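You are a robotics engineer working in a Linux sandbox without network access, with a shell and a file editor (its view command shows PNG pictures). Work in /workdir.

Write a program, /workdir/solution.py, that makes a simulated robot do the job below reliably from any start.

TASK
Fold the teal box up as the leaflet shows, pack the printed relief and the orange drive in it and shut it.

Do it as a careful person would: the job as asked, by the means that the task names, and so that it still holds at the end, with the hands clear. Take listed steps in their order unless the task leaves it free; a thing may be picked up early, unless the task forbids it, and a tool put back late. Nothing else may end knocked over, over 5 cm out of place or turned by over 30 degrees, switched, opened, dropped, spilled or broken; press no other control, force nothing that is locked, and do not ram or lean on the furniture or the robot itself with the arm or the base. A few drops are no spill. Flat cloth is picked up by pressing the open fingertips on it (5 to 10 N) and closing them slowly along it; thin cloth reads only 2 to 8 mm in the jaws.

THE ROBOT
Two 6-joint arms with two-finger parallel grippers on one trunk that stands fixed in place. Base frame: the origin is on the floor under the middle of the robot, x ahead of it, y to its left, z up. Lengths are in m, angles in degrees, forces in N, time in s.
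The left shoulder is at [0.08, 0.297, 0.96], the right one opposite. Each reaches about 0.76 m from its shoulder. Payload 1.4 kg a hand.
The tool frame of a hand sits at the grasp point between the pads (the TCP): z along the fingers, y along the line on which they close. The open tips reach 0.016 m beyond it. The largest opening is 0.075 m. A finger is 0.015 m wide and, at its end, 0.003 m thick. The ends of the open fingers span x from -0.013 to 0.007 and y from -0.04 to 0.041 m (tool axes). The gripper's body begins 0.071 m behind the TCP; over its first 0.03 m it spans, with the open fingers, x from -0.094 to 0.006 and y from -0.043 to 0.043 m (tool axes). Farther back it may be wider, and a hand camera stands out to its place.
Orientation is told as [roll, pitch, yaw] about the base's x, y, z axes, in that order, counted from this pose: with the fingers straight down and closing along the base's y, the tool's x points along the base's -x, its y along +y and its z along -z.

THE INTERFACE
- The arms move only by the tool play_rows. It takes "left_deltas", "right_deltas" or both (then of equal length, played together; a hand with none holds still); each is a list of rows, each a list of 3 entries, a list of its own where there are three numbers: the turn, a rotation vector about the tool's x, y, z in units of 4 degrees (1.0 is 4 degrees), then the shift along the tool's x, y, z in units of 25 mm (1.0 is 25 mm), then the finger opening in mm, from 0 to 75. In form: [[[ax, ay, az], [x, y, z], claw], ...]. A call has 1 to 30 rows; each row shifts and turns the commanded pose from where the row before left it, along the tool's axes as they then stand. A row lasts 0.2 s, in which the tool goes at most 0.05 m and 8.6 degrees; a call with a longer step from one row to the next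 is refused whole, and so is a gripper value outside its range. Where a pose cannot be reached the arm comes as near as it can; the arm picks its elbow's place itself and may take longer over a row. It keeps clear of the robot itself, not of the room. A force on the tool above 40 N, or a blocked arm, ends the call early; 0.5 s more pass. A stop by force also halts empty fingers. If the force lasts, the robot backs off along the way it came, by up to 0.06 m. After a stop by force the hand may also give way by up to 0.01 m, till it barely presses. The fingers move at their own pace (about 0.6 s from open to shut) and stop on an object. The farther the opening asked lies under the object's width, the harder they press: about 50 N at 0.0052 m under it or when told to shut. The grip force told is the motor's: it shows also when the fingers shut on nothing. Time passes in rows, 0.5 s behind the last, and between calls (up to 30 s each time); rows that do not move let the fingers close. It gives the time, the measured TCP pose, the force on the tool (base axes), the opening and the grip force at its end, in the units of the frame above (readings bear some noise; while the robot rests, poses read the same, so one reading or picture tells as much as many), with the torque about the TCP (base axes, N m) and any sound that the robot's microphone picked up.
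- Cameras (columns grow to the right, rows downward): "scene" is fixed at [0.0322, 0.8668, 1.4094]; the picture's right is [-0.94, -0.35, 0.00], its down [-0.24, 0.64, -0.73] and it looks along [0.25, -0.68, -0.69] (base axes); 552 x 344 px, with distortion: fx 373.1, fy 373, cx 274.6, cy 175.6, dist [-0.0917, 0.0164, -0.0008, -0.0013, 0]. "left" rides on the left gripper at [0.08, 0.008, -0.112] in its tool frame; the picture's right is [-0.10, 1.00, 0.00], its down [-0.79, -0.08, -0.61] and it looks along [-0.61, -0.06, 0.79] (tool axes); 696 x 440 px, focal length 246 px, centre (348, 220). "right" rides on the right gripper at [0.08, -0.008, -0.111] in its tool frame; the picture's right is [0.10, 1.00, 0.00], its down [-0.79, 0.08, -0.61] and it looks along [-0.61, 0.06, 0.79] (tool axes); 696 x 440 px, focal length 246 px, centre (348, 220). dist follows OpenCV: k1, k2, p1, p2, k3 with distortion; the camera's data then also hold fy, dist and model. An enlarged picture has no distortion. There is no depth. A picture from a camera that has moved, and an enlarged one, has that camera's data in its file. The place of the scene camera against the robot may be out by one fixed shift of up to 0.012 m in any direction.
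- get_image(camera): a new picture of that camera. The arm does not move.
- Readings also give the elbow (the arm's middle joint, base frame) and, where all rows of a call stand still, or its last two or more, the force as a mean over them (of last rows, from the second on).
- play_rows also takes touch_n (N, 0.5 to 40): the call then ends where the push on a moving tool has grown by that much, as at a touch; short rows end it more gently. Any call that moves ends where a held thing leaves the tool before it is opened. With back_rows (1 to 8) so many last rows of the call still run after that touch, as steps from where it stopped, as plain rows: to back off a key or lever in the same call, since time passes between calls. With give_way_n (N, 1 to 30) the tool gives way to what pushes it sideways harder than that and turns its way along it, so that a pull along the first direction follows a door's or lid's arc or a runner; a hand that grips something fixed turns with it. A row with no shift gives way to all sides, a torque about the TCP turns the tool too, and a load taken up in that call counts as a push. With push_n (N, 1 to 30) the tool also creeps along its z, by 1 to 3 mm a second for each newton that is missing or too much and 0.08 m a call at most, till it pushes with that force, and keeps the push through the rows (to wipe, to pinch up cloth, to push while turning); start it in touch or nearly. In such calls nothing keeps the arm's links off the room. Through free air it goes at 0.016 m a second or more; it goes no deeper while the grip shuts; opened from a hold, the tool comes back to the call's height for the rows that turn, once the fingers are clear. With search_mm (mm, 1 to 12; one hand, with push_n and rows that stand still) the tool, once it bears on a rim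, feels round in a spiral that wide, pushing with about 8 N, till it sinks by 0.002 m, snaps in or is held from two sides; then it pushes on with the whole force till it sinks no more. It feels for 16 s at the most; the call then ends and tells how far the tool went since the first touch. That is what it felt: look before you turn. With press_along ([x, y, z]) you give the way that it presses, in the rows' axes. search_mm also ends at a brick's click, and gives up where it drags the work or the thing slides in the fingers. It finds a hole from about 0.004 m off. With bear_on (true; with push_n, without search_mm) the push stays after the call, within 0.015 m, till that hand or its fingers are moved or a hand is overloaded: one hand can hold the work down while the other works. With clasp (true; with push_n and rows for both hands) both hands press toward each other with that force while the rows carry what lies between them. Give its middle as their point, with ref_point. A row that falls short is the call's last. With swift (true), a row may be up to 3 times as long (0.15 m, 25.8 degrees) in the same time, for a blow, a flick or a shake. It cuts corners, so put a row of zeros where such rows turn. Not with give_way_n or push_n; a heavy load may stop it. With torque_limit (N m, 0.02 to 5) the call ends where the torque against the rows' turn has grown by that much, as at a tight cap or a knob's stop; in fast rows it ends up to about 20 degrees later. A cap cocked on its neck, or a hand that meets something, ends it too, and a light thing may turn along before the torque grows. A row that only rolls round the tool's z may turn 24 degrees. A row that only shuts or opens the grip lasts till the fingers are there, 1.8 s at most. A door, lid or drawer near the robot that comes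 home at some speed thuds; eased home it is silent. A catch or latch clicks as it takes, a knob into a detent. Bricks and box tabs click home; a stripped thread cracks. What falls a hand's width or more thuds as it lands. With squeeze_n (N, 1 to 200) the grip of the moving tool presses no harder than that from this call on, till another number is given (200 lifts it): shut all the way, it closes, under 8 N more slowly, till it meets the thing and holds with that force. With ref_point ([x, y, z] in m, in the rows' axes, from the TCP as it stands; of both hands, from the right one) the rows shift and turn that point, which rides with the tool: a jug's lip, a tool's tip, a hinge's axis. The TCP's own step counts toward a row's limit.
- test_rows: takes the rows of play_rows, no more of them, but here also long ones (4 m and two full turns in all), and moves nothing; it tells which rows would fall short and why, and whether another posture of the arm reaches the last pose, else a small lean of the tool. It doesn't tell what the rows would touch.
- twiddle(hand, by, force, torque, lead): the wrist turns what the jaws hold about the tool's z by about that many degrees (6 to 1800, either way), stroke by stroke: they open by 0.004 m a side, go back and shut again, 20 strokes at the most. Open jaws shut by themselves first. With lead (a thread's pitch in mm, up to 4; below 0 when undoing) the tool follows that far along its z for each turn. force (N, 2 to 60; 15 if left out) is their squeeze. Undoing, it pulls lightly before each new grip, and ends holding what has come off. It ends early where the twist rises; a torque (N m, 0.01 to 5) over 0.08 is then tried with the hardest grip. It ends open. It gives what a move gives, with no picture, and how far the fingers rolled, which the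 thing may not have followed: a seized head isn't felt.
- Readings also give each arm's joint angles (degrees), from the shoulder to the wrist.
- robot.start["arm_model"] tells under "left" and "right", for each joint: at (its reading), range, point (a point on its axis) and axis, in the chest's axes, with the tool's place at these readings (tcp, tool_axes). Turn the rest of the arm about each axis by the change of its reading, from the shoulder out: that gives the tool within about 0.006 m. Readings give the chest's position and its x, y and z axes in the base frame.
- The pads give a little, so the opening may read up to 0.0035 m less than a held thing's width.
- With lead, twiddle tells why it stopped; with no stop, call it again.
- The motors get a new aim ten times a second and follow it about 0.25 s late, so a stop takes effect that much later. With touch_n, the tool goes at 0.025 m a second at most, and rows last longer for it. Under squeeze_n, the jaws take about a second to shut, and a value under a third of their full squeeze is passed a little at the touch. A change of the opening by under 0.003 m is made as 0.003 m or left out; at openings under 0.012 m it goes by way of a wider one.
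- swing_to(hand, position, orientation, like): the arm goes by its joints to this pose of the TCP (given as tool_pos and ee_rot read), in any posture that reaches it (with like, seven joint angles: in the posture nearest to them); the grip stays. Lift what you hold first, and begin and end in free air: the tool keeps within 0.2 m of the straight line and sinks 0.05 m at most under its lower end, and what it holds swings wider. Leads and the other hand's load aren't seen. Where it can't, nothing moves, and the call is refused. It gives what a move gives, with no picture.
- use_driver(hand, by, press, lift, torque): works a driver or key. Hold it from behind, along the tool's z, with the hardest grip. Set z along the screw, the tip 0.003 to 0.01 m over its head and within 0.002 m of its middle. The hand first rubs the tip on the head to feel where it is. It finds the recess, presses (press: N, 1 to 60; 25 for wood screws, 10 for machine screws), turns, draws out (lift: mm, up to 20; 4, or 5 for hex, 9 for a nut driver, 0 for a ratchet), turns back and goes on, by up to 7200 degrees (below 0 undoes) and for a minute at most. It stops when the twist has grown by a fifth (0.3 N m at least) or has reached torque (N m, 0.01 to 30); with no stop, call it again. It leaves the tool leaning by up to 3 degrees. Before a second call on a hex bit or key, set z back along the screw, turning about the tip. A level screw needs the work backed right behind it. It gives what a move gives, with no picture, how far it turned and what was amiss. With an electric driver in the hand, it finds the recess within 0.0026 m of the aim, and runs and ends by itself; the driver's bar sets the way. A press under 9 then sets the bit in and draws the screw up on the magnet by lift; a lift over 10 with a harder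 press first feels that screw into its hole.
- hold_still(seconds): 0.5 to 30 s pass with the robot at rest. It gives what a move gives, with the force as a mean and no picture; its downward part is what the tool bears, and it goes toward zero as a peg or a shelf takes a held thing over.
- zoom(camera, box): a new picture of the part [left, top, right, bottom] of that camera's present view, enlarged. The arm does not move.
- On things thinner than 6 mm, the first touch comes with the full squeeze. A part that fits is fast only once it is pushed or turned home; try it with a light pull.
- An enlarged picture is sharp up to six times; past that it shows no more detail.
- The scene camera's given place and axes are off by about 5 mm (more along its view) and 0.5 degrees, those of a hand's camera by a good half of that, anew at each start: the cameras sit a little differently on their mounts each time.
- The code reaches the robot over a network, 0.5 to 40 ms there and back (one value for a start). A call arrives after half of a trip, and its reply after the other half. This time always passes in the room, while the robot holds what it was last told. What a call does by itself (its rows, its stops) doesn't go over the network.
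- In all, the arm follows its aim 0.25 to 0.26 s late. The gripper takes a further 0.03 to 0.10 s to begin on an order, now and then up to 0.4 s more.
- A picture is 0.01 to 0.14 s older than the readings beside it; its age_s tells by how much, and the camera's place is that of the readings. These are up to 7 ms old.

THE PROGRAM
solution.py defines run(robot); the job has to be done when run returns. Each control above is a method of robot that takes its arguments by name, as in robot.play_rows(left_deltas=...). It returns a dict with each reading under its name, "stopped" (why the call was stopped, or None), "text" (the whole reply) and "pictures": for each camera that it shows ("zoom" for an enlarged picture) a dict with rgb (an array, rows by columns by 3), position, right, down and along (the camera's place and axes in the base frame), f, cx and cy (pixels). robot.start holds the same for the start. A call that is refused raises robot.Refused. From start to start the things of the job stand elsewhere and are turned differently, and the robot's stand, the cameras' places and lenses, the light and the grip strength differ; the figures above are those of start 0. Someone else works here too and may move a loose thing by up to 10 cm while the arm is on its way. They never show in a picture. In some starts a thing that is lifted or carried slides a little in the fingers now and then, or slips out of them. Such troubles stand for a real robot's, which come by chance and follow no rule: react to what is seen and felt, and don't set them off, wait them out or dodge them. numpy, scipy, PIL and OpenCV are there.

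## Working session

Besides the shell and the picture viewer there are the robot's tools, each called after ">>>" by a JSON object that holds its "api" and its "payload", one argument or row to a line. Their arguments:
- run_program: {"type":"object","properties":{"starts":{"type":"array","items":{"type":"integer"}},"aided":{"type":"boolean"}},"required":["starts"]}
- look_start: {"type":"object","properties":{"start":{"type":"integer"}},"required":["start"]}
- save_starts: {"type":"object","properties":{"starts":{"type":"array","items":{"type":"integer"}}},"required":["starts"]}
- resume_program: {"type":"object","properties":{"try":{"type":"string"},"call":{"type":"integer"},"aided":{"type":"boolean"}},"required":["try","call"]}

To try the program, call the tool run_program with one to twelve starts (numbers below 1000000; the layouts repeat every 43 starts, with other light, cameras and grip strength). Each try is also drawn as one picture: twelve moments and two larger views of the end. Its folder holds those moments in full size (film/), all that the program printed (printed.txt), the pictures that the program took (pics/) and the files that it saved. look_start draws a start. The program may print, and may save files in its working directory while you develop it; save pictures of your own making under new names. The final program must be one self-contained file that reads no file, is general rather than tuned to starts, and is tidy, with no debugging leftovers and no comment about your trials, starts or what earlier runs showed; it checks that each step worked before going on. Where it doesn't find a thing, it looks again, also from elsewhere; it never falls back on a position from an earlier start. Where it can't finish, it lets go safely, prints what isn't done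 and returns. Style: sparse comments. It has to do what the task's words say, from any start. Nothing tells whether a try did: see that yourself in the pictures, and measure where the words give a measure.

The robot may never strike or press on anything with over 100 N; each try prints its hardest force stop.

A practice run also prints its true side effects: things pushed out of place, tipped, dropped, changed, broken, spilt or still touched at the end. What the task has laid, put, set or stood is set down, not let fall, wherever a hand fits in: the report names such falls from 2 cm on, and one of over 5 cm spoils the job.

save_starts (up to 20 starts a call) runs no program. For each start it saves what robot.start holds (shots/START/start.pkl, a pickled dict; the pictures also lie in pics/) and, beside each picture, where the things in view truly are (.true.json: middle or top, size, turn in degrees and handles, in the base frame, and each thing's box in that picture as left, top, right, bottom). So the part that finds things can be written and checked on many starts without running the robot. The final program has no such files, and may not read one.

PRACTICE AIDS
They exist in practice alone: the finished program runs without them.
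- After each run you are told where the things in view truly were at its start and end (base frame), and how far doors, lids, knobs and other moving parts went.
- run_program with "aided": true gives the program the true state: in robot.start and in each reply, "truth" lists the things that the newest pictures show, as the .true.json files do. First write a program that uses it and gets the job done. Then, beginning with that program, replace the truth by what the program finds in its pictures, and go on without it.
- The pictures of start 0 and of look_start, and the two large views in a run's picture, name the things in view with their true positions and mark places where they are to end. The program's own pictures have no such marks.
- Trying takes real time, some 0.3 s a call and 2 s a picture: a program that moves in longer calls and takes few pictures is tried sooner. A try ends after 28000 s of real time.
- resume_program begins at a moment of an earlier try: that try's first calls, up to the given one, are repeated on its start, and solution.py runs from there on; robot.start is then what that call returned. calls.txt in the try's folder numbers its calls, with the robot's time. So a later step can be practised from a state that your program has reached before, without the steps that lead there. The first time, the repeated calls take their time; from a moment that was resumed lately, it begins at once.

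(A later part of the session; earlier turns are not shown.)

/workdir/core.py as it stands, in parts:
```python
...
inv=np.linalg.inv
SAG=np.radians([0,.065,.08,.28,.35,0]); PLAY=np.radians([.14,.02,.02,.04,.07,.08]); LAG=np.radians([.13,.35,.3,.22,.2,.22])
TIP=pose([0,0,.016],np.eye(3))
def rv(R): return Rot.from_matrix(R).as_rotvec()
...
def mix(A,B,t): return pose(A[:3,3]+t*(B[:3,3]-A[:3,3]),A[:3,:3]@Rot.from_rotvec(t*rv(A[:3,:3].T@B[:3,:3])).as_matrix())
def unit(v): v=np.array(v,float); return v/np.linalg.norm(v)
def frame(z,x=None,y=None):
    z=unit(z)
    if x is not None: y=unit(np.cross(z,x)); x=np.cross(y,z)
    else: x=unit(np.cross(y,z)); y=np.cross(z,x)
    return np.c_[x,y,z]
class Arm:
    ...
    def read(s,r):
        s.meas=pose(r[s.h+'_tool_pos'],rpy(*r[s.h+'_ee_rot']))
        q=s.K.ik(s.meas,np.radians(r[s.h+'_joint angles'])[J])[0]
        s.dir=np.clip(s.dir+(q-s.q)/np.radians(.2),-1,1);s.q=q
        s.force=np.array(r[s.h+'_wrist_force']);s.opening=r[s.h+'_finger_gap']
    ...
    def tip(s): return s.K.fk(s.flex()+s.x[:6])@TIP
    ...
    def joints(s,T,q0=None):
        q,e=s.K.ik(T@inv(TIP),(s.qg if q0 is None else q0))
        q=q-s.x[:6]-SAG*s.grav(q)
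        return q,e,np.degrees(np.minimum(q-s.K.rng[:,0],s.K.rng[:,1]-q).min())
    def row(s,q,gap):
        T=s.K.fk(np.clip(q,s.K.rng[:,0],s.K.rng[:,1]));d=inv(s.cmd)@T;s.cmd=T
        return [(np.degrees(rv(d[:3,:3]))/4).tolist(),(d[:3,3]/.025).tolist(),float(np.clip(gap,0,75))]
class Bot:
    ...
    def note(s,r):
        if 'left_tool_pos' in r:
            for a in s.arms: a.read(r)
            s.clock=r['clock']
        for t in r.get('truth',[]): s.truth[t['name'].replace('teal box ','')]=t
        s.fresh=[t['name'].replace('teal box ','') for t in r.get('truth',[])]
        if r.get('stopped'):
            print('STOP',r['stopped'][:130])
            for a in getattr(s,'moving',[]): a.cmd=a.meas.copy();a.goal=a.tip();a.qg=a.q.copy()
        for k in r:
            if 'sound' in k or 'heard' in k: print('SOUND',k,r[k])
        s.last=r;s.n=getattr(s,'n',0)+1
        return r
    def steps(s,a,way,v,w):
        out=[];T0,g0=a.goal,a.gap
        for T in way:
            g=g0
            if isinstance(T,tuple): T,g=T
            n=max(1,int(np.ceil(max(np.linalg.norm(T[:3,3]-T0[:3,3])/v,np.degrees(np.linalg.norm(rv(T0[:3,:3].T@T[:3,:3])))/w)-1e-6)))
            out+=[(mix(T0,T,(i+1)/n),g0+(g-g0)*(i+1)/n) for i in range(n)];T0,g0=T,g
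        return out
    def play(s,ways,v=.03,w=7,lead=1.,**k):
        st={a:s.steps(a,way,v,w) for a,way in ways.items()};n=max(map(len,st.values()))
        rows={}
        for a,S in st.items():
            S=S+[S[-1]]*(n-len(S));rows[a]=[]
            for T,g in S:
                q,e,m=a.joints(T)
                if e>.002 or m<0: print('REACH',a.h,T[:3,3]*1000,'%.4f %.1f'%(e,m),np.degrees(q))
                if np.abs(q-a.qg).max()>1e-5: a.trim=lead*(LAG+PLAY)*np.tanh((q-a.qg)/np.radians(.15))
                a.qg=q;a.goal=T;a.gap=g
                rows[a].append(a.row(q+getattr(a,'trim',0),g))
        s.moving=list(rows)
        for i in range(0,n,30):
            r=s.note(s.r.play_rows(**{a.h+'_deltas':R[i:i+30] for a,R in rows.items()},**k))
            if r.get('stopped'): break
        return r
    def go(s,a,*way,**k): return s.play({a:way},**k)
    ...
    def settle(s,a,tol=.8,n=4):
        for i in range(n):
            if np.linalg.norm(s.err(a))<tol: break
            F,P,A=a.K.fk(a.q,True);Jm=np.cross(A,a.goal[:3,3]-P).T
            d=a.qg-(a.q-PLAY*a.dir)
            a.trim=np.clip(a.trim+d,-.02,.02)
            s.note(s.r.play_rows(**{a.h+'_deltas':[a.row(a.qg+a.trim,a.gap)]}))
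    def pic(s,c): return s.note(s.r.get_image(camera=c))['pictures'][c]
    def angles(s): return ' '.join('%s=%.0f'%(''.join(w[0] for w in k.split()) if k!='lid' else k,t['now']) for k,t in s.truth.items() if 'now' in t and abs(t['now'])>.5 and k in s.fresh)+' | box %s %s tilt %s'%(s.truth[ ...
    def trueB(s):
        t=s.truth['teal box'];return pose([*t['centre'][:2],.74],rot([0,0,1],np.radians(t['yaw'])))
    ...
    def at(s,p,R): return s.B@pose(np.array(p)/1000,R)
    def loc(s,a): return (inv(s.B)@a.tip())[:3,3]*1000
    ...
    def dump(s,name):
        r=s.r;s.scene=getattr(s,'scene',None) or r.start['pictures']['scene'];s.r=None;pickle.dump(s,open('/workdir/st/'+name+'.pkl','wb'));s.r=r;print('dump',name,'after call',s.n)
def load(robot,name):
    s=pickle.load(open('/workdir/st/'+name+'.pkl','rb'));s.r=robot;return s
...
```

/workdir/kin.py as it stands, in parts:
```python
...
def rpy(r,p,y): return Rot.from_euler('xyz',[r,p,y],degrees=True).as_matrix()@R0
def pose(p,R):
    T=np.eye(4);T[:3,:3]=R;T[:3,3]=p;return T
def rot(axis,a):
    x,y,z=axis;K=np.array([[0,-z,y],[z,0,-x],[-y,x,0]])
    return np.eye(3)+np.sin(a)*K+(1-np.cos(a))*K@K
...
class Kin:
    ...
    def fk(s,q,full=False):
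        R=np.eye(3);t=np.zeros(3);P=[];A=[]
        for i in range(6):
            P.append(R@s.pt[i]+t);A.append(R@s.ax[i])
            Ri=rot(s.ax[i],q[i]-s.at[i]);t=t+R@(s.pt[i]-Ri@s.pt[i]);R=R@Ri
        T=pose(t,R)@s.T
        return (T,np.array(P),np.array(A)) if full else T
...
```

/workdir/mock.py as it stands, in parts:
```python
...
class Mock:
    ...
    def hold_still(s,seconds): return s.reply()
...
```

View /workdir/v/m.png

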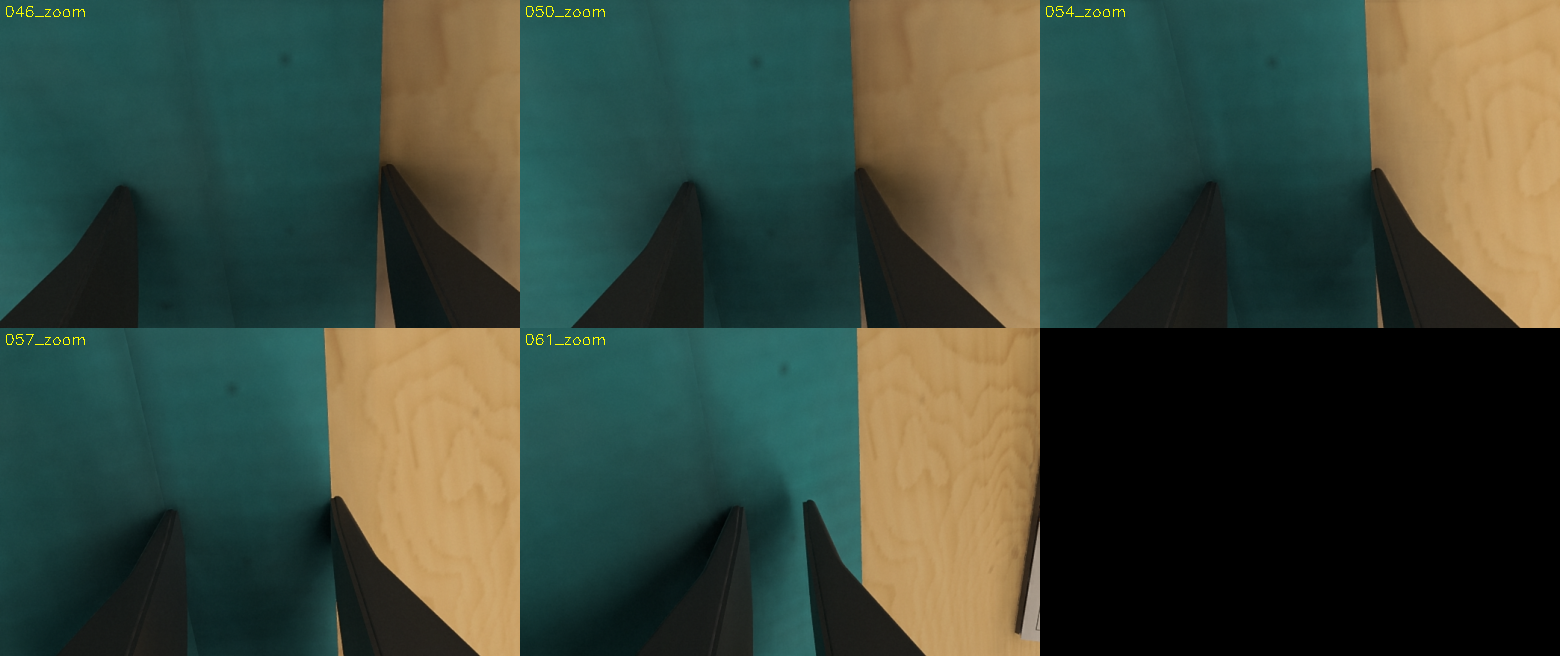

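```bash
cd /workdir
python3 - <<'E'
s=open('core.py').read()
s=s.replace("""        T=s.K.fk(np.clip(q,s.K.rng[:,0],s.K.rng[:,1]));d""","""        s.qc=np.clip(q,s.K.rng[:,0],s.K.rng[:,1]);T=s.K.fk(s.qc);d""")
s=s.replace("""            s.clock=r['clock']
""","""            s.clock=r['clock']
            for a in getattr(s,'moving',[]):
                if hasattr(a,'qc'):
                    F,P,A=a.K.fk(a.q,True);Jm=np.vstack([np.cross(A,F[:3,3]-P).T,A.T])
                    open('stiff.txt','a').write(' '.join('%.5f'%v for v in np.r_[a.qc-a.q,Jm.T@np.r_[a.force,r[a.h+'_torque']]])+'\\n')
""")
open('core.py','w').write(s)
E
cat > solution.py <<'E'
import sys; sys.path.insert(0,'/workdir')
from core import *
def run(robot):
    b=load(robot,'drag13');L,R=b.L,b.R
    rng=np.random.default_rng(0)
    for r,p in ((0,0),(20,0),(-20,0),(0,20),(0,-20)):
        Rf=rot([1,0,0],np.radians(r))@rot([0,1,0],np.radians(p))@frame([0,0,-1],x=[0,1,0])
        b.go(L,(b.at([160,40,30],Rf),0),b.at([160,40,5],Rf));b.go(L,b.at([160,40,-25],Rf),v=.008)
        for i in range(3):
            b.go(L,b.at([160+rng.uniform(-25,25),40+rng.uniform(-25,25),-30],Rf),v=.015);print(b.loc(L),L.force)
        b.go(L,b.at([160,40,-25],Rf),b.at([160,40,30],Rf))
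E
python3 mock.py 13 | tail -3 | cut -c1-200; rm -f stiff.txt
```

```text
REACH left [532.1  84.4 711.2] 0.2426 -0.2 [ 28.9 117.8   2.   88.2  91.1 -75.8]
REACH left [521.4  82.9 711.2] 0.2374 -0.2 [ 29.6 117.8   2.   88.2  91.1 -75.1]
REACH left [510.7  81.4 711.2] 0.2325 -0.2 [ 30.3 117.8   2.   88.2  91.1 -74.3]Traceback (most recent call last):
  File "/workdir/mock.py", line 37, in <module>
    runpy.run_path('solution.py')['run'](m);print('time',m.t)
    ~~~~~~~~~~~~~~~~~~~~~~~~~~~~~~~~~~~~^^^
  File "solution.py", line 10, in run
    b.go(L,b.at([160+rng.uniform(-25,25),40+rng.uniform(-25,25),-30],Rf),v=.015);print(b.loc(L),L.force)
    ~~~~^^^^^^^^^^^^^^^^^^^^^^^^^^^^^^^^^^^^^^^^^^^^^^^^^^^^^^^^^^^^^^^^^^^^^^^^
  File "/workdir/core.py", line 92, in go
    def go(s,a,*way,**k): return s.play({a:way},**k)
                                 ~~~~~~^^^^^^^^^^^^^
  File "/workdir/core.py", line 89, in play
    r=s.note(s.r.play_rows(**{a.h+'_deltas':R[i:i+30] for a,R in rows.items()},**k))
             ~~~~~~~~~~~~~^^^^^^^^^^^^^^^^^^^^^^^^^^^^^^^^^^^^^^^^^^^^^^^^^^^^^^^^^
  File "/workdir/mock.py", line 22, in play_rows
    if np.linalg.norm(a)*4>8.6 or np.linalg.norm(d)>2: raise s.Refused('step')
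                                                       ^^^^^^^^^^^^^^^^^^^^^^^
Mock.Refused: step
```

>>> {"api": "resume_program", "payload": {
  "try": "runs/017_start13",
  "call": 29,
  "aided": true
}}

```text
start 13: the program crashed; ended at 43 s after 4 calls; force stops 0; side effects: none; picture: runs/019_start13/film.png
truly, at the start (base frame, m): teal box middle [0.419, 0.055, 0.741], turned -10.0 degrees; printed relief middle [0.403, -0.168, 0.752], turned 171.0 degrees; teal box inside top [0.419, 0.056, 0.743], turned -10.0 degrees; orange drive middle [0.538, -0.239, 0.749], turned 114.0 degrees; teal box left side middle [0.317, 0.073, 0.741], turned to 0.0 degrees (shut 90.0, open 0.0); teal box left back ear middle [0.337, 0.179, 0.741], turned to 0.0 degrees (shut 90.0, open 0.0); teal box left front ear middle [0.298, -0.035, 0.741], turned to -0.0 degrees (shut 90.0, open 0.0); teal box back wall middle [0.438, 0.161, 0.741], turned to -0.0 degrees (shut 90.0, open 0.0); teal box front wall middle [0.399, -0.052, 0.741], turned to -0.0 degrees (shut 90.0, open 0.0); teal box wall top middle [0.395, -0.076, 0.741], turned to 0.0 degrees (shut 90.0, open 0.0); teal box inner wall middle [0.39, -0.1, 0.741], turned to 0.0 degrees (shut 90.0, open 0.0); teal box right side middle [0.52, 0.036, 0.741], turned to 0.0 degrees (shut 90.0, open 0.0); teal box left lid wing middle [0.365, 0.282, 0.741], turned to 0.0 degrees (shut 90.0, open 0.0); teal box right back ear middle [0.539, 0.142, 0.741], turned to 0.0 degrees (shut 90.0, open 0.0); teal box lid middle [0.457, 0.262, 0.741], turned to 0.0 degrees (shut 90.0, open 0.0); teal box right front ear middle [0.5, -0.072, 0.741], turned to -0.0 degrees (shut 90.0, open 0.0)
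truly, at the end (base frame, m): teal box middle [0.38, 0.109, 0.741], turned -14.0 degrees; printed relief middle [0.403, -0.168, 0.752], turned 171.0 degrees; teal box inside top [0.381, 0.111, 0.743], turned -14.0 degrees; orange drive middle [0.538, -0.239, 0.749], turned 114.0 degrees; teal box right side middle [0.48, 0.084, 0.742], turned to 0.0 degrees (shut 90.0, open 0.0); teal box right back ear middle [0.506, 0.188, 0.742], turned to 0.1 degrees (shut 90.0, open 0.0); teal box right front ear middle [0.453, -0.023, 0.742], turned to 0.0 degrees (shut 90.0, open 0.0); teal box back wall middle [0.407, 0.214, 0.742], turned to 0.0 degrees (shut 90.0, open 0.0); teal box right lid wing middle [0.523, 0.294, 0.742], turned to 0.0 degrees (shut 90.0, open 0.0); leaflet middle [0.749, 0.064, 0.873], turned -100.0 degrees; teal box front wall middle [0.354, 0.004, 0.742], turned to 0.1 degrees (shut 90.0, open 0.0); teal box wall top middle [0.348, -0.02, 0.742], turned to 0.0 degrees (shut 90.0, open 0.0); teal box lid middle [0.432, 0.314, 0.742], turned to -0.0 degrees (shut 90.0, open 0.0); teal box inner wall middle [0.342, -0.044, 0.742], turned to 0.0 degrees (shut 90.0, open 0.0); teal box left side middle [0.28, 0.134, 0.742], turned to 0.1 degrees (shut 90.0, open 0.0); teal box left back ear middle [0.307, 0.239, 0.742], turned to 0.1 degrees (shut 90.0, open 0.0)
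truly, parts that move: teal box left side turns from 90 (shut) to 0 (open) degrees: 0 at the start, 0 to 0.1 on the way, 0.1 at the end; teal box left back ear turns from 90 (shut) to 0 (open) degrees: 0 at the start, 0 to 0.1 on the way, 0.1 at the end; teal box left front ear turns from 90 (shut) to 0 (open) degrees: -0 at the start, -0 to -0 on the way, 0 at the end; teal box back wall turns from 90 (shut) to 0 (open) degrees: -0 at the start, -0 to -0 on the way, 0 at the end; teal box front wall turns from 90 (shut) to 0 (open) degrees: -0 at the start, -0 to 0.1 on the way, 0.1 at the end; teal box wall top turns from 90 (shut) to 0 (open) degrees: 0 at the start, 0 to 0 on the way, 0 at the end; teal box inner wall turns from 90 (shut) to 0 (open) degrees: 0 at the start, 0 to 0 on the way, 0 at the end; teal box right side turns from 90 (shut) to 0 (open) degrees: 0 at the start, 0 to 0 on the way, 0 at the end
[157.1  39.2  -4.3] [-3.6  2.8  6.4]
REACH left [532.1  84.4 711.2] 0.2426 -0.2 [ 28.9 117.8   2.   88.2  91.1 -75.8]
REACH left [521.4  82.9 711.2] 0.2374 -0.2 [ 29.6 117.8   2.   88.2  91.1 -75.1]
REACH left [510.7  81.4 711.2] 0.2325 -0.2 [ 30.3 117.8   2.   88.2  91.1 -74.3]
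Traceback (most recent call last):
  File "solution.py", line 10, in run
    b.go(L,b.at([160+rng.uniform(-25,25),40+rng.uniform(-25,25),-30],Rf),v=.015);print(b.loc(L),L.force)
    ~~~~^^^^^^^^^^^^^^^^^^^^^^^^^^^^^^^^^^^^^^^^^^^^^^^^^^^^^^^^^^^^^^^^^^^^^^^^
  File "/workdir/core.py", line 92, in go
    def go(s,a,*way,**k): return s.play({a:way},**k)
                                 ~~~~~~^^^^^^^^^^^^^
  File "/workdir/core.py", line 89, in play
    r=s.note(s.r.play_rows(**{a.h+'_deltas':R[i:i+30] for a,R in rows.items()},**k))
             ~~~~~~~~~~~~~^^^^^^^^^^^^^^^^^^^^^^^^^^^^^^^^^^^^^^^^^^^^^^^^^^^^^^^^^
Refused: row 1 steps farther than a row can; nothing moved
```

```bash
cd /workdir; cat > solution.py <<'E'
import sys; sys.path.insert(0,'/workdir')
from core import *
def run(robot):
    b=load(robot,'drag13');L,R=b.L,b.R
    rng=np.random.default_rng(0)
    for r,p in ((0,0),(20,0),(-20,0),(0,-20)):
        Rf=rpy(r,p,0)
        P=lambda x,y,z:pose([.38+x/1000,-.3+y/1000,.74+z/1000],Rf)
        b.go(R,(P(0,0,30),0),P(0,0,5));b.go(R,P(0,0,-30),v=.008)
        for i in range(4):
            b.go(R,P(rng.uniform(-25,25),rng.uniform(-25,25),-30),v=.015);print(R.tip()[:3,3]*1000,R.force)
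        b.go(R,P(0,0,-25),P(0,0,30))
E
python3 mock.py 13 | grep -c REACH; rm -f stiff.txt
```

```text
0
```

>>> {"api": "resume_program", "payload": {
  "try": "runs/017_start13",
  "call": 29
}}

```text
start 13: the program ran to its end; ended at 72 s after 28 calls; force stops 0; side effects: none; picture: runs/020_start13/film.png
truly, at the start (base frame, m): teal box middle [0.419, 0.055, 0.741], turned -10.0 degrees; printed relief middle [0.403, -0.168, 0.752], turned 171.0 degrees; teal box inside top [0.419, 0.056, 0.743], turned -10.0 degrees; orange drive middle [0.538, -0.239, 0.749], turned 114.0 degrees; teal box left side middle [0.317, 0.073, 0.741], turned to 0.0 degrees (shut 90.0, open 0.0); teal box left back ear middle [0.337, 0.179, 0.741], turned to 0.0 degrees (shut 90.0, open 0.0); teal box left front ear middle [0.298, -0.035, 0.741], turned to -0.0 degrees (shut 90.0, open 0.0); teal box back wall middle [0.438, 0.161, 0.741], turned to -0.0 degrees (shut 90.0, open 0.0); teal box front wall middle [0.399, -0.052, 0.741], turned to -0.0 degrees (shut 90.0, open 0.0); teal box wall top middle [0.395, -0.076, 0.741], turned to 0.0 degrees (shut 90.0, open 0.0); teal box inner wall middle [0.39, -0.1, 0.741], turned to 0.0 degrees (shut 90.0, open 0.0); teal box right side middle [0.52, 0.036, 0.741], turned to 0.0 degrees (shut 90.0, open 0.0); teal box left lid wing middle [0.365, 0.282, 0.741], turned to 0.0 degrees (shut 90.0, open 0.0); teal box right back ear middle [0.539, 0.142, 0.741], turned to 0.0 degrees (shut 90.0, open 0.0); teal box lid middle [0.457, 0.262, 0.741], turned to 0.0 degrees (shut 90.0, open 0.0); teal box right front ear middle [0.5, -0.072, 0.741], turned to -0.0 degrees (shut 90.0, open 0.0)
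truly, at the end (base frame, m): teal box middle [0.38, 0.109, 0.741], turned -14.0 degrees; printed relief middle [0.403, -0.168, 0.752], turned 171.0 degrees; teal box inside top [0.381, 0.111, 0.743], turned -14.0 degrees; orange drive middle [0.538, -0.239, 0.749], turned 114.0 degrees; teal box back wall middle [0.407, 0.214, 0.742], turned to 0.0 degrees (shut 90.0, open 0.0); teal box left back ear middle [0.307, 0.239, 0.742], turned to 0.1 degrees (shut 90.0, open 0.0); teal box left side middle [0.28, 0.134, 0.742], turned to 0.1 degrees (shut 90.0, open 0.0); teal box right back ear middle [0.506, 0.188, 0.742], turned to 0.1 degrees (shut 90.0, open 0.0); teal box right side middle [0.48, 0.084, 0.742], turned to 0.0 degrees (shut 90.0, open 0.0); teal box lid middle [0.432, 0.314, 0.742], turned to -0.0 degrees (shut 90.0, open 0.0); teal box left lid wing middle [0.342, 0.34, 0.742], turned to 0.0 degrees (shut 90.0, open 0.0); teal box front wall middle [0.354, 0.004, 0.742], turned to 0.1 degrees (shut 90.0, open 0.0); teal box left front ear middle [0.253, 0.027, 0.742], turned to 0.0 degrees (shut 90.0, open 0.0); teal box wall top middle [0.348, -0.02, 0.742], turned to 0.0 degrees (shut 90.0, open 0.0); teal box right lid wing middle [0.523, 0.294, 0.742], turned to 0.0 degrees (shut 90.0, open 0.0); teal box right front ear middle [0.453, -0.023, 0.742], turned to 0.0 degrees (shut 90.0, open 0.0)
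truly, parts that move: teal box left side turns from 90 (shut) to 0 (open) degrees: 0 at the start, 0 to 0.1 on the way, 0.1 at the end; teal box left back ear turns from 90 (shut) to 0 (open) degrees: 0 at the start, 0 to 0.1 on the way, 0.1 at the end; teal box left front ear turns from 90 (shut) to 0 (open) degrees: -0 at the start, -0 to -0 on the way, 0 at the end; teal box back wall turns from 90 (shut) to 0 (open) degrees: -0 at the start, -0 to -0 on the way, 0 at the end; teal box front wall turns from 90 (shut) to 0 (open) degrees: -0 at the start, -0 to 0.1 on the way, 0.1 at the end; teal box wall top turns from 90 (shut) to 0 (open) degrees: 0 at the start, 0 to 0 on the way, 0 at the end; teal box inner wall turns from 90 (shut) to 0 (open) degrees: 0 at the start, 0 to 0 on the way, 0 at the end; teal box right side turns from 90 (shut) to 0 (open) degrees: 0 at the start, 0 to 0 on the way, 0 at the end
[ 380.3 -299.8  737.7] [-1.8  1.8 15.2]
[ 379.1 -300.8  737.8] [ 1.8  5.6 17.9]
[ 380.7 -296.   738.1] [-4.3 -4.2 13.9]
[ 380.5 -297.1  738. ] [ 0.3 -1.6 17.2]
[ 378.7 -296.   738.1] [-1.5 -9.4 20.3]
[ 379.5 -301.   738.5] [ 0.1  1.2 12.5]
[ 379.2 -300.5  738.3] [-1.8 -0.8 12.3]
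[ 379.  -299.4  738.8] [-0.3 -2.3 11.5]
[ 379.6 -301.4  739.1] [-4.   3.8 13.4]
[ 378.7 -301.5  738.7] [ 0.5  4.9 17.8]
[ 378.1 -302.4  738.9] [-0.4  8.8 21. ]
[ 378.9 -300.2  738.7] [-3.9  1.2 15.9]
[ 377.9 -299.6  736.2] [-11.    1.5  32.9]
[ 380.8 -296.5  738.6] [-10.8  -3.6  32.8]
[ 380.3 -298.2  738.6] [-10.2  -1.9  35.3]
[ 379.4 -299.5  737.6] [-10.2   1.2  32.7]
```

```bash
cd /workdir; python3 - <<'E'
import numpy as np,glob
np.set_printoptions(linewidth=200,suppress=True,precision=2)
D=np.loadtxt(sorted(glob.glob('runs/*/stiff.txt'))[-1])
for j in range(6):
    k=np.polyfit(D[:,j],D[:,6+j],1);r=D[:,6+j]-np.polyval(k,D[:,j])
    print(j,k,'res %.3f'%r.std(),'range',np.degrees(D[:,j]).min().round(1),np.degrees(D[:,j]).max().round(1))
E
```

```text
0 [-73.91  -0.14] res 0.420 range -1.8 2.3
1 [-75.12  -0.15] res 0.748 range -0.6 6.2
2 [-69.    -0.05] res 0.407 range -0.5 2.6
3 [-9.31 -0.  ] res 0.277 range -12.5 0.4
4 [-10.73  -0.07] res 0.169 range -4.1 5.5
5 [-8.95 -0.01] res 0.047 range -1.8 1.9
```

```bash
cd /workdir
python3 - <<'E'
s=open('core.py').read()
a=s.index("    def steps(s,a,way,v,w):");b=s.index("        s.moving=list(rows)")
s=s[:a]+'''    def steps(s,a,way,v,w):
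        out=[];T0,g0,W0=a.goal,a.gap,getattr(a,'W',np.zeros(6))
        for T in way:
            g,W=g0,np.zeros(6)
            if isinstance(T,tuple):
                if len(T)>2: W=T[2]
                g=g0 if T[1] is None else T[1];T=T[0]
            n=max(1,int(np.ceil(max(np.linalg.norm(T[:3,3]-T0[:3,3])/v,np.degrees(np.linalg.norm(rv(T0[:3,:3].T@T[:3,:3])))/w,np.linalg.norm(W[:3]-W0[:3])/5)-1e-6)))
            out+=[(mix(T0,T,(i+1)/n),g0+(g-g0)*(i+1)/n,W0+(W-W0)*(i+1)/n) for i in range(n)];T0,g0,W0=T,g,W
        return out
    def play(s,ways,v=.03,w=7,lead=1.,**k):
        st={a:s.steps(a,way,v,w) for a,way in ways.items()};n=max(map(len,st.values()))
        rows={}
        for a,S in st.items():
            S=S+[S[-1]]*(n-len(S));rows[a]=[]
            for T,g,W in S:
                q,e,m=a.joints(T)
                if e>.002 or m<0: print('REACH',a.h,T[:3,3]*1000,'%.4f %.1f'%(e,m),np.degrees(q))
                if np.abs(q-a.qg).max()>1e-5: a.trim=lead*(LAG+PLAY)*np.tanh((q-a.qg)/np.radians(.15))
                a.qg=q;a.goal=T;a.gap=g;a.W=W
                F,P,A=a.K.fk(q+a.x[:6],True);a.bias=(np.cross(A,T[:3,3]-P)@W[:3]+A@W[3:])*(1/KP+np.r_[0,SAG[1:]])
                rows[a].append(a.row(q+getattr(a,'trim',0)+a.bias,g))
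'''+s[b:]
s=s.replace("TIP=pose(","KP=np.array([80,80,80,10,10,10.])\nTIP=pose(")
s=s.replace("def unit(v)","def press(T,F,y=0): F=np.array(F,float);return np.r_[F,np.cross(T[:3,1]*y/1000,F)]\ndef unit(v)")
s=s.replace("a.goal=a.tip();a.qg=a.q.copy()","a.goal=a.tip();a.qg=a.q.copy();a.W=np.zeros(6)")
a=s.index("            for a in getattr(s,'moving',[]):\n                if hasattr(a,'qc')");b=s.index("        for t in r.get('truth',[]): s.truth")
s=s[:a]+s[b:]
open('core.py','w').write(s)
E
cat > solution.py <<'E'
import sys; sys.path.insert(0,'/workdir')
from core import *
def run(robot):
    b=load(robot,'drag13');L,R=b.L,b.R
    b.pic('scene');T0=b.trueB();B0=b.B
    def sync(): b.B=b.trueB()@inv(T0)@B0
    def st():
        T=inv(b.B)@L.tip();y=T[:3,1]*np.sign(T[0,1]);g=L.opening*1000;p=T[:3,3]*1000
        return 'in %s out %s roll %.1f F %s gap %.1f %.1f '%((p-y*g/2)[[0,2]],(p+y*g/2)[[0,2]],np.degrees(np.arcsin(y[2])),L.force,g,b.last['left_grip_force'])+b.angles()[:-7]
    sg=1;Z=-2
    def P(u,z,phi,gap,cmd=None,f=0,both=0):
        t=np.radians(phi);Rf=frame([sg*np.sin(t),0,-np.cos(t)],x=[0,1,0])
        T=b.at([sg*(u+gap/2*np.cos(t)),0,z+Z+gap/2*np.sin(t)],Rf)
        return T,(gap if cmd is None else cmd),press(T,[0,0,-f],0 if both else -sg*np.sign(Rf[0,1])*gap/2)
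    b.go(L,P(72,60,-3,60),P(72,10,-3,60));b.settle(L)
    b.go(L,P(72,3,-3,60,f=4,both=1),v=.008);print(st())
    b.go(L,*[P(78,3,-3,48,f=4,both=1)]*2);print(st())
    b.go(L,P(78,3,-3,48,f=15,both=1));print(st())
    L.gap=0
    b.go(L,*[P(83,3,-2,40,0,f=15,both=1)]*6,squeeze_n=20);print(st())
    for th in (10,20,30,40,50):
        b.go(L,P(83,3,th,40,0,f=12));print(th,st())
    L.gap=60
    b.go(L,*[P(83,3,50,40,60,f=2)]*3);print('open',st())
    b.go(L,P(70,25,35,60),P(65,15,-3,60));print('rest',st());sync()
    b.go(L,P(70,3,-3,60,f=12));print(st())
    for g in (50,40,30,20,10,0):
        L.gap=g;b.go(L,*[P(76,3,-2,max(g,8),g,f=12)]*2,squeeze_n=15);print(g,st())
    b.dump('side13')
E
python3 mock.py 13 | grep -c REACH
```

```text
0
```

>>> {"api": "resume_program", "payload": {
  "try": "runs/017_start13",
  "call": 29,
  "aided": true
}}

```text
start 13: the program ran to its end; ended at 64 s after 24 calls; force stops 0; side effects: scan box is still touched; scan box right side is still touched; picture: runs/021_start13/film.png
truly, at the start (base frame, m): teal box middle [0.419, 0.055, 0.741], turned -10.0 degrees; printed relief middle [0.403, -0.168, 0.752], turned 171.0 degrees; teal box inside top [0.419, 0.056, 0.743], turned -10.0 degrees; orange drive middle [0.538, -0.239, 0.749], turned 114.0 degrees; teal box left side middle [0.317, 0.073, 0.741], turned to 0.0 degrees (shut 90.0, open 0.0); teal box left back ear middle [0.337, 0.179, 0.741], turned to 0.0 degrees (shut 90.0, open 0.0); teal box left front ear middle [0.298, -0.035, 0.741], turned to -0.0 degrees (shut 90.0, open 0.0); teal box back wall middle [0.438, 0.161, 0.741], turned to -0.0 degrees (shut 90.0, open 0.0); teal box front wall middle [0.399, -0.052, 0.741],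 turned to -0.0 degrees (shut 90.0, open 0.0); teal box wall top middle [0.395, -0.076, 0.741], turned to 0.0 degrees (shut 90.0, open 0.0); teal box inner wall middle [0.39, -0.1, 0.741], turned to 0.0 degrees (shut 90.0, open 0.0); teal box right side middle [0.52, 0.036, 0.741], turned to 0.0 degrees (shut 90.0, open 0.0); teal box left lid wing middle [0.365, 0.282, 0.741], turned to 0.0 degrees (shut 90.0, open 0.0); teal box right back ear middle [0.539, 0.142, 0.741], turned to 0.0 degrees (shut 90.0, open 0.0); teal box lid middle [0.457, 0.262, 0.741], turned to 0.0 degrees (shut 90.0, open 0.0); teal box right front ear middle [0.5, -0.072, 0.741], turned to -0.0 degrees (shut 90.0, open 0.0)
truly, at the end (base frame, m): teal box middle [0.376, 0.11, 0.741], turned -14.0 degrees; printed relief middle [0.403, -0.168, 0.752], turned 171.0 degrees; teal box inside top [0.377, 0.111, 0.743], turned -14.0 degrees; orange drive middle [0.538, -0.239, 0.749], turned 114.0 degrees; teal box right side middle [0.476, 0.084, 0.744], turned to 7.4 degrees (shut 90.0, open 0.0); teal box right front ear middle [0.448, -0.023, 0.744], turned to 0.2 degrees (shut 90.0, open 0.0); teal box right back ear middle [0.503, 0.188, 0.744], turned to 0.3 degrees (shut 90.0, open 0.0); teal box front wall middle [0.349, 0.005, 0.742], turned to 0.5 degrees (shut 90.0, open 0.0); teal box back wall middle [0.404, 0.215, 0.742], turned to 0.1 degrees (shut 90.0, open 0.0); teal box wall top middle [0.343, -0.019, 0.742], turned to 0.0 degrees (shut 90.0, open 0.0); teal box inner wall middle [0.337, -0.043, 0.742], turned to 0.0 degrees (shut 90.0, open 0.0); teal box left side middle [0.277, 0.136, 0.742], turned to 0.1 degrees (shut 90.0, open 0.0); teal box right lid wing middle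 [0.521, 0.294, 0.742], turned to 0.0 degrees (shut 90.0, open 0.0); teal box left front ear middle [0.249, 0.029, 0.742], turned to 0.4 degrees (shut 90.0, open 0.0); teal box left back ear middle [0.304, 0.24, 0.742], turned to 0.3 degrees (shut 90.0, open 0.0); teal box lid middle [0.429, 0.314, 0.742], turned to -0.1 degrees (shut 90.0, open 0.0)
truly, parts that move: teal box left side turns from 90 (shut) to 0 (open) degrees: 0 at the start, 0 to 0.1 on the way, 0.1 at the end; teal box left back ear turns from 90 (shut) to 0 (open) degrees: 0 at the start, 0 to 0.3 on the way, 0.3 at the end; teal box left front ear turns from 90 (shut) to 0 (open) degrees: -0 at the start, -0 to 0.4 on the way, 0.4 at the end; teal box back wall turns from 90 (shut) to 0 (open) degrees: -0 at the start, -0 to 0.1 on the way, 0.1 at the end; teal box front wall turns from 90 (shut) to 0 (open) degrees: -0 at the start, -0 to 0.5 on the way, 0.5 at the end; teal box wall top turns from 90 (shut) to 0 (open) degrees: 0 at the start, 0 to 0 on the way, 0 at the end; teal box inner wall turns from 90 (shut) to 0 (open) degrees: 0 at the start, 0 to 0 on the way, 0 at the end; teal box right side turns from 90 (shut) to 0 (open) degrees: 0 at the start, 0 to 7.4 on the way, 7.4 at the end
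in [69.7  0.5] out [129.5  -2.7] roll -3.1 F [-1.6  1.1  7.1] gap 59.9 0.1  | box [0.38, 0.109, 0.741] -14.0
in [75.6  0.7] out [123.4  -2. ] roll -3.1 F [-0.1  1.   2.5] gap 47.9 0.1 rs=1 | box [0.377, 0.11, 0.741] -14.0
in [74.8 -1.4] out [122.6  -4.5] roll -3.6 F [ 1.1 -0.4 15.2] gap 47.9 0.1 rs=1 | box [0.377, 0.11, 0.741] -14.0
in [74.9 -1.5] out [121.3  -4.1] roll -3.2 F [ 2.1 -0.5 15.6] gap 46.5 16.7 rs=2 | box [0.377, 0.11, 0.741] -14.0
10 in [81.3 -0.5] out [108.6   3.6] roll 8.6 F [ 0.5 -0.8 12. ] gap 27.6 0.1  | box [0.379, 0.109, 0.741] -14.0
20 in [83.  -0.5] out [97.2  4. ] roll 17.6 F [-1.5 -2.  11.1] gap 14.8 0.0  | box [0.381, 0.109, 0.741] -14.0
30 in [85.5 -0.6] out [85.5 -0.6] roll 27.2 F [-2.   0.1 12.6] gap 0.0 0.1  | box [0.383, 0.108, 0.741] -13.0
40 in [85.1 -1.2] out [85.1 -1.2] roll 37.0 F [ 0.  -0.4 10. ] gap 0.0 0.0  | box [0.383, 0.108, 0.741] -13.0
50 in [85.  -1.6] out [85.  -1.6] roll 46.7 F [ 1.5 -2.3  8.1] gap 0.0 0.1  | box [0.383, 0.108, 0.741] -13.0
open in [86.5  1.4] out [123.1  48.9] roll 52.3 F [-0.1  1.1  4.3] gap 60.0 0.1  | box [0.383, 0.108, 0.741] -13.0
rest in [64.4 11.8] out [124.7   8.4] roll -3.2 F [-2.2  1.9 -0.1] gap 60.4 0.0  | box [0.38, 0.109, 0.741] -14.0
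in [66.8 -1.1] out [126.7  -4.5] roll -3.3 F [-7.   3.2 12.5] gap 60.0 0.1  | box [0.381, 0.108, 0.741] -14.0
50 in [72.7 -0.4] out [125.   -2.4] roll -2.1 F [ 2.9 -1.8 12.3] gap 52.4 6.2 rs=2 | box [0.38, 0.109, 0.741] -14.0
40 in [79.  -0.7] out [121.9  -1.3] roll -0.8 F [ 1.5 -0.8 10.2] gap 42.9 7.5 rs=4 | box [0.377, 0.109, 0.741] -14.0
30 in [80.5 -0.9] out [120.4  -0.6] roll 0.4 F [ 0.9  0.5 12. ] gap 39.9 11.3 rs=5 | box [0.376, 0.11, 0.741] -14.0
20 in [80.2 -0.8] out [120.1  -0.2] roll 0.9 F [ 1.9  0.6 12.1] gap 39.9 10.9 rs=6 | box [0.376, 0.11, 0.741] -14.0
10 in [79.7 -0.4] out [119.6   1. ] roll 2.0 F [ 4.5 -1.9 11.9] gap 39.9 11.1 rs=7 | box [0.376, 0.11, 0.741] -14.0
0 in [78.7 -0.9] out [118.6   0.5] roll 2.0 F [ 1.5 -0.3 10. ] gap 39.9 10.7 rs=7 | box [0.376, 0.11, 0.741] -14.0
dump side13 after call 53
```

```bash
cd /workdir; python3 - <<'E'
s=open('solution.py').read()
a=s.index("    b.go(L,P(72,60");b=s.index("    for th in (10,20")
s=s[:a]+"    b.go(L,*[P(82,3,2,40,0,f=15)]*2,squeeze_n=20);print(st())\n"+s[b:]
s=s.replace("'side13'","'side13b'").replace("'drag13'","'side13'").replace("b.pic('scene');T0=b.trueB();B0=b.B","b.pic('scene');T0=b.trueB();B0=b.B").replace("P(83,3,","P(81,3,")
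open('solution.py','w').write(s)
E
python3 mock.py 13 | grep -c REACH
```

```text
0
```

>>> {"api": "resume_program", "payload": {
  "try": "runs/021_start13",
  "call": 53,
  "aided": true
}}

```text
start 13: the program ran to its end; ended at 80 s after 16 calls; force stops 0; side effects: scan box right side is still touched; picture: runs/022_start13/film.png
truly, at the start (base frame, m): teal box middle [0.419, 0.055, 0.741], turned -10.0 degrees; printed relief middle [0.403, -0.168, 0.752], turned 171.0 degrees; teal box inside top [0.419, 0.056, 0.743], turned -10.0 degrees; orange drive middle [0.538, -0.239, 0.749], turned 114.0 degrees; teal box left side middle [0.317, 0.073, 0.741], turned to 0.0 degrees (shut 90.0, open 0.0); teal box left back ear middle [0.337, 0.179, 0.741], turned to 0.0 degrees (shut 90.0, open 0.0); teal box left front ear middle [0.298, -0.035, 0.741], turned to -0.0 degrees (shut 90.0, open 0.0); teal box back wall middle [0.438, 0.161, 0.741], turned to -0.0 degrees (shut 90.0, open 0.0); teal box front wall middle [0.399, -0.052, 0.741], turned to -0.0 degrees (shut 90.0, open 0.0); teal box wall top middle [0.395, -0.076, 0.741], turned to 0.0 degrees (shut 90.0, open 0.0); teal box inner wall middle [0.39, -0.1, 0.741], turned to 0.0 degrees (shut 90.0, open 0.0); teal box right side middle [0.52, 0.036, 0.741], turned to 0.0 degrees (shut 90.0, open 0.0); teal box left lid wing middle [0.365, 0.282, 0.741], turned to 0.0 degrees (shut 90.0, open 0.0); teal box right back ear middle [0.539, 0.142, 0.741], turned to 0.0 degrees (shut 90.0, open 0.0); teal box lid middle [0.457, 0.262, 0.741], turned to 0.0 degrees (shut 90.0, open 0.0); teal box right front ear middle [0.5, -0.072, 0.741], turned to -0.0 degrees (shut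 90.0, open 0.0)
truly, at the end (base frame, m): teal box middle [0.373, 0.112, 0.741], turned -15.0 degrees; printed relief middle [0.403, -0.168, 0.752], turned 171.0 degrees; teal box inside top [0.374, 0.113, 0.743], turned -15.0 degrees; orange drive middle [0.538, -0.239, 0.749], turned 114.0 degrees; teal box right side middle [0.47, 0.086, 0.752], turned to 30.4 degrees (shut 90.0, open 0.0); teal box right front ear middle [0.441, -0.021, 0.752], turned to 0.2 degrees (shut 90.0, open 0.0); teal box right back ear middle [0.498, 0.19, 0.752], turned to 0.3 degrees (shut 90.0, open 0.0); teal box front wall middle [0.345, 0.007, 0.742], turned to 0.5 degrees (shut 90.0, open 0.0); teal box back wall middle [0.402, 0.216, 0.741], turned to 0.1 degrees (shut 90.0, open 0.0); teal box wall top middle [0.339, -0.017, 0.742], turned to 0.0 degrees (shut 90.0, open 0.0); teal box inner wall middle [0.332, -0.041, 0.742], turned to 0.0 degrees (shut 90.0, open 0.0); teal box left side middle [0.274, 0.138, 0.742], turned to 0.1 degrees (shut 90.0, open 0.0); teal box right lid wing middle [0.519, 0.294, 0.742], turned to 0.0 degrees (shut 90.0, open 0.0); teal box left front ear middle [0.245, 0.032, 0.742], turned to 0.3 degrees (shut 90.0, open 0.0); teal box left back ear middle [0.302, 0.242, 0.742], turned to 0.3 degrees (shut 90.0, open 0.0); teal box lid middle [0.428, 0.316, 0.742], turned to -0.1 degrees (shut 90.0, open 0.0)
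truly, parts that move: teal box left side turns from 90 (shut) to 0 (open) degrees: 0 at the start, 0 to 0.1 on the way, 0.1 at the end; teal box left back ear turns from 90 (shut) to 0 (open) degrees: 0 at the start, 0 to 0.3 on the way, 0.3 at the end; teal box left front ear turns from 90 (shut) to 0 (open) degrees: -0 at the start, -0 to 0.4 on the way, 0.3 at the end; teal box back wall turns from 90 (shut) to 0 (open) degrees: -0 at the start, -0 to 0.1 on the way, 0.1 at the end; teal box front wall turns from 90 (shut) to 0 (open) degrees: -0 at the start, -0 to 0.5 on the way, 0.5 at the end; teal box wall top turns from 90 (shut) to 0 (open) degrees: 0 at the start, 0 to 0 on the way, 0 at the end; teal box inner wall turns from 90 (shut) to 0 (open) degrees: 0 at the start, 0 to 0 on the way, 0 at the end; teal box right side turns from 90 (shut) to 0 (open) degrees: 0 at the start, 0 to 54 on the way, 30.4 at the end
in [81.3 -1.1] out [121.   -0.2] roll 1.4 F [ 0.6 -1.2 15.5] gap 39.7 16.2 rs=6 | box [0.376, 0.11, 0.741] -15.0
10 in [81.3 -0.3] out [120.4   6.4] roll 9.7 F [ 1.9 -2.1 14.1] gap 39.7 15.8 rs=14 | box [0.376, 0.11, 0.741] -15.0
20 in [81.  -0.3] out [118.5  12.8] roll 19.3 F [ 1.1 -1.9 11.7] gap 39.7 16.5 rs=24 | box [0.376, 0.11, 0.741] -15.0
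30 in [80.6  0.2] out [114.1  19.3] roll 29.8 F [ 0.4 -0.9 14.2] gap 38.6 16.5 rs=34 | box [0.376, 0.11, 0.741] -15.0
40 in [80.8 -0.5] out [110.5  24.1] roll 39.5 F [-0.5 -1.9 12.9] gap 38.6 16.4 rs=44 | box [0.376, 0.11, 0.741] -15.0
50 in [79.8 -1.1] out [104.9  28.2] roll 49.4 F [-1.2 -0.4 13.3] gap 38.6 16.0 rs=54 | box [0.376, 0.11, 0.741] -15.0
open in [82.2  1.5] out [118.9  48.1] roll 51.9 F [-0.2  0.   3.6] gap 59.3 0.1 rs=23 | box [0.376, 0.11, 0.741] -15.0
rest in [63.9 12.8] out [123.3   9.7] roll -3.0 F [-0.3 -0.9  0.6] gap 59.5 0.0 rs=23 | box [0.374, 0.111, 0.741] -15.0
in [67.8 -0.8] out [126.8  -4.4] roll -3.5 F [-5.3  3.2 14.6] gap 59.1 0.0 rs=23 | box [0.374, 0.111, 0.741] -15.0
50 in [71.4 -0.6] out [121.8  -2.9] roll -2.6 F [ 1.5 -1.  14.2] gap 50.5 0.5 rs=23 | box [0.376, 0.111, 0.741] -15.0
40 in [76.3 -0.7] out [118.1  -1.9] roll -1.7 F [ 1.2 -0.9 12. ] gap 41.8 3.5 rs=26 | box [0.374, 0.111, 0.741] -15.0
30 in [78.7 -0.5] out [115.2  -0.8] roll -0.5 F [-0.1  0.6 13.3] gap 36.5 10.7 rs=28 | box [0.374, 0.112, 0.741] -15.0
20 in [78.5 -0.2] out [115.   -0.3] roll -0.1 F [ 1.5 -0.2 12.3] gap 36.5 11.1 rs=29 | box [0.374, 0.112, 0.741] -15.0
10 in [78.  -0.2] out [114.5   0.4] roll 1.0 F [ 2.4 -0.7 12.1] gap 36.5 10.0 rs=30 | box [0.374, 0.112, 0.741] -15.0
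0 in [77.8 -0.2] out [114.3   0.5] roll 1.2 F [ 3.3  0.  12.1] gap 36.5 10.5 rs=30 | box [0.373, 0.112, 0.741] -15.0
dump side13b after call 69
```

```bash
cd /workdir; python3 - <<'E'
s=open('solution.py').read()
s=s.replace("'side13b'","'side13c'").replace("'side13'","'side13b'")
a=s.index("    b.go(L,*[P(82,3,2,40")
s=s[:a]+'''    for th in (15,30,45):
        b.go(L,P(80,3,th,36,0,f=12),squeeze_n=20);print(th,st())
    L.gap=60
    b.go(L,*[P(79,3,45,36,60,f=2)]*3);print('open',st())
    b.go(L,P(70,15,20,60),P(62,15,-3,60));print('rest',st());sync()
    robot.hold_still(seconds=10);b.pic('scene');print('10s',st())
    b.go(L,P(66,3,-3,60,f=12));print(st())
    for g in (40,30,20,10,0):
        L.gap=g;b.go(L,*[P(78,3,0,max(g,4),g,f=12)]*2,squeeze_n=20);print(g,st())
    b.dump('side13c')
    for th in (0,25,50):
        b.go(L,P(79,3,th,4,0,f=10));print(th,st())
        b.go(L,P(76,3,th*.6,30,30,f=2),P(66,8,0,60));print('rest',st())
        if th==50: break
        b.go(L,P(66,3,0,60,f=12))
        for g in (30,10,0):
            L.gap=g;b.go(L,*[P(78,3,0,max(g,4),g,f=12)]*2,squeeze_n=20)
    robot.hold_still(seconds=20);b.pic('scene');print('20s',st())
'''
open('solution.py','w').write(s)
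E
python3 mock.py 13 | grep -c REACH
```

```text
0Traceback (most recent call last):
  File "/workdir/mock.py", line 37, in <module>
    runpy.run_path('solution.py')['run'](m);print('time',m.t)
    ~~~~~~~~~~~~~~~~~~~~~~~~~~~~~~~~~~~~^^^
  File "solution.py", line 20, in run
    robot.hold_still(seconds=10);b.pic('scene');print('10s',st())
                                                            ~~^^
  File "solution.py", line 9, in st
    return 'in %s out %s roll %.1f F %s gap %.1f %.1f '%((p-y*g/2)[[0,2]],(p+y*g/2)[[0,2]],np.degrees(np.arcsin(y[2])),L.force,g,b.last['left_grip_force'])+b.angles()[:-7]
                                                                                                                                 ~~~~~~^^^^^^^^^^^^^^^^^^^
KeyError: 'left_grip_force'
```

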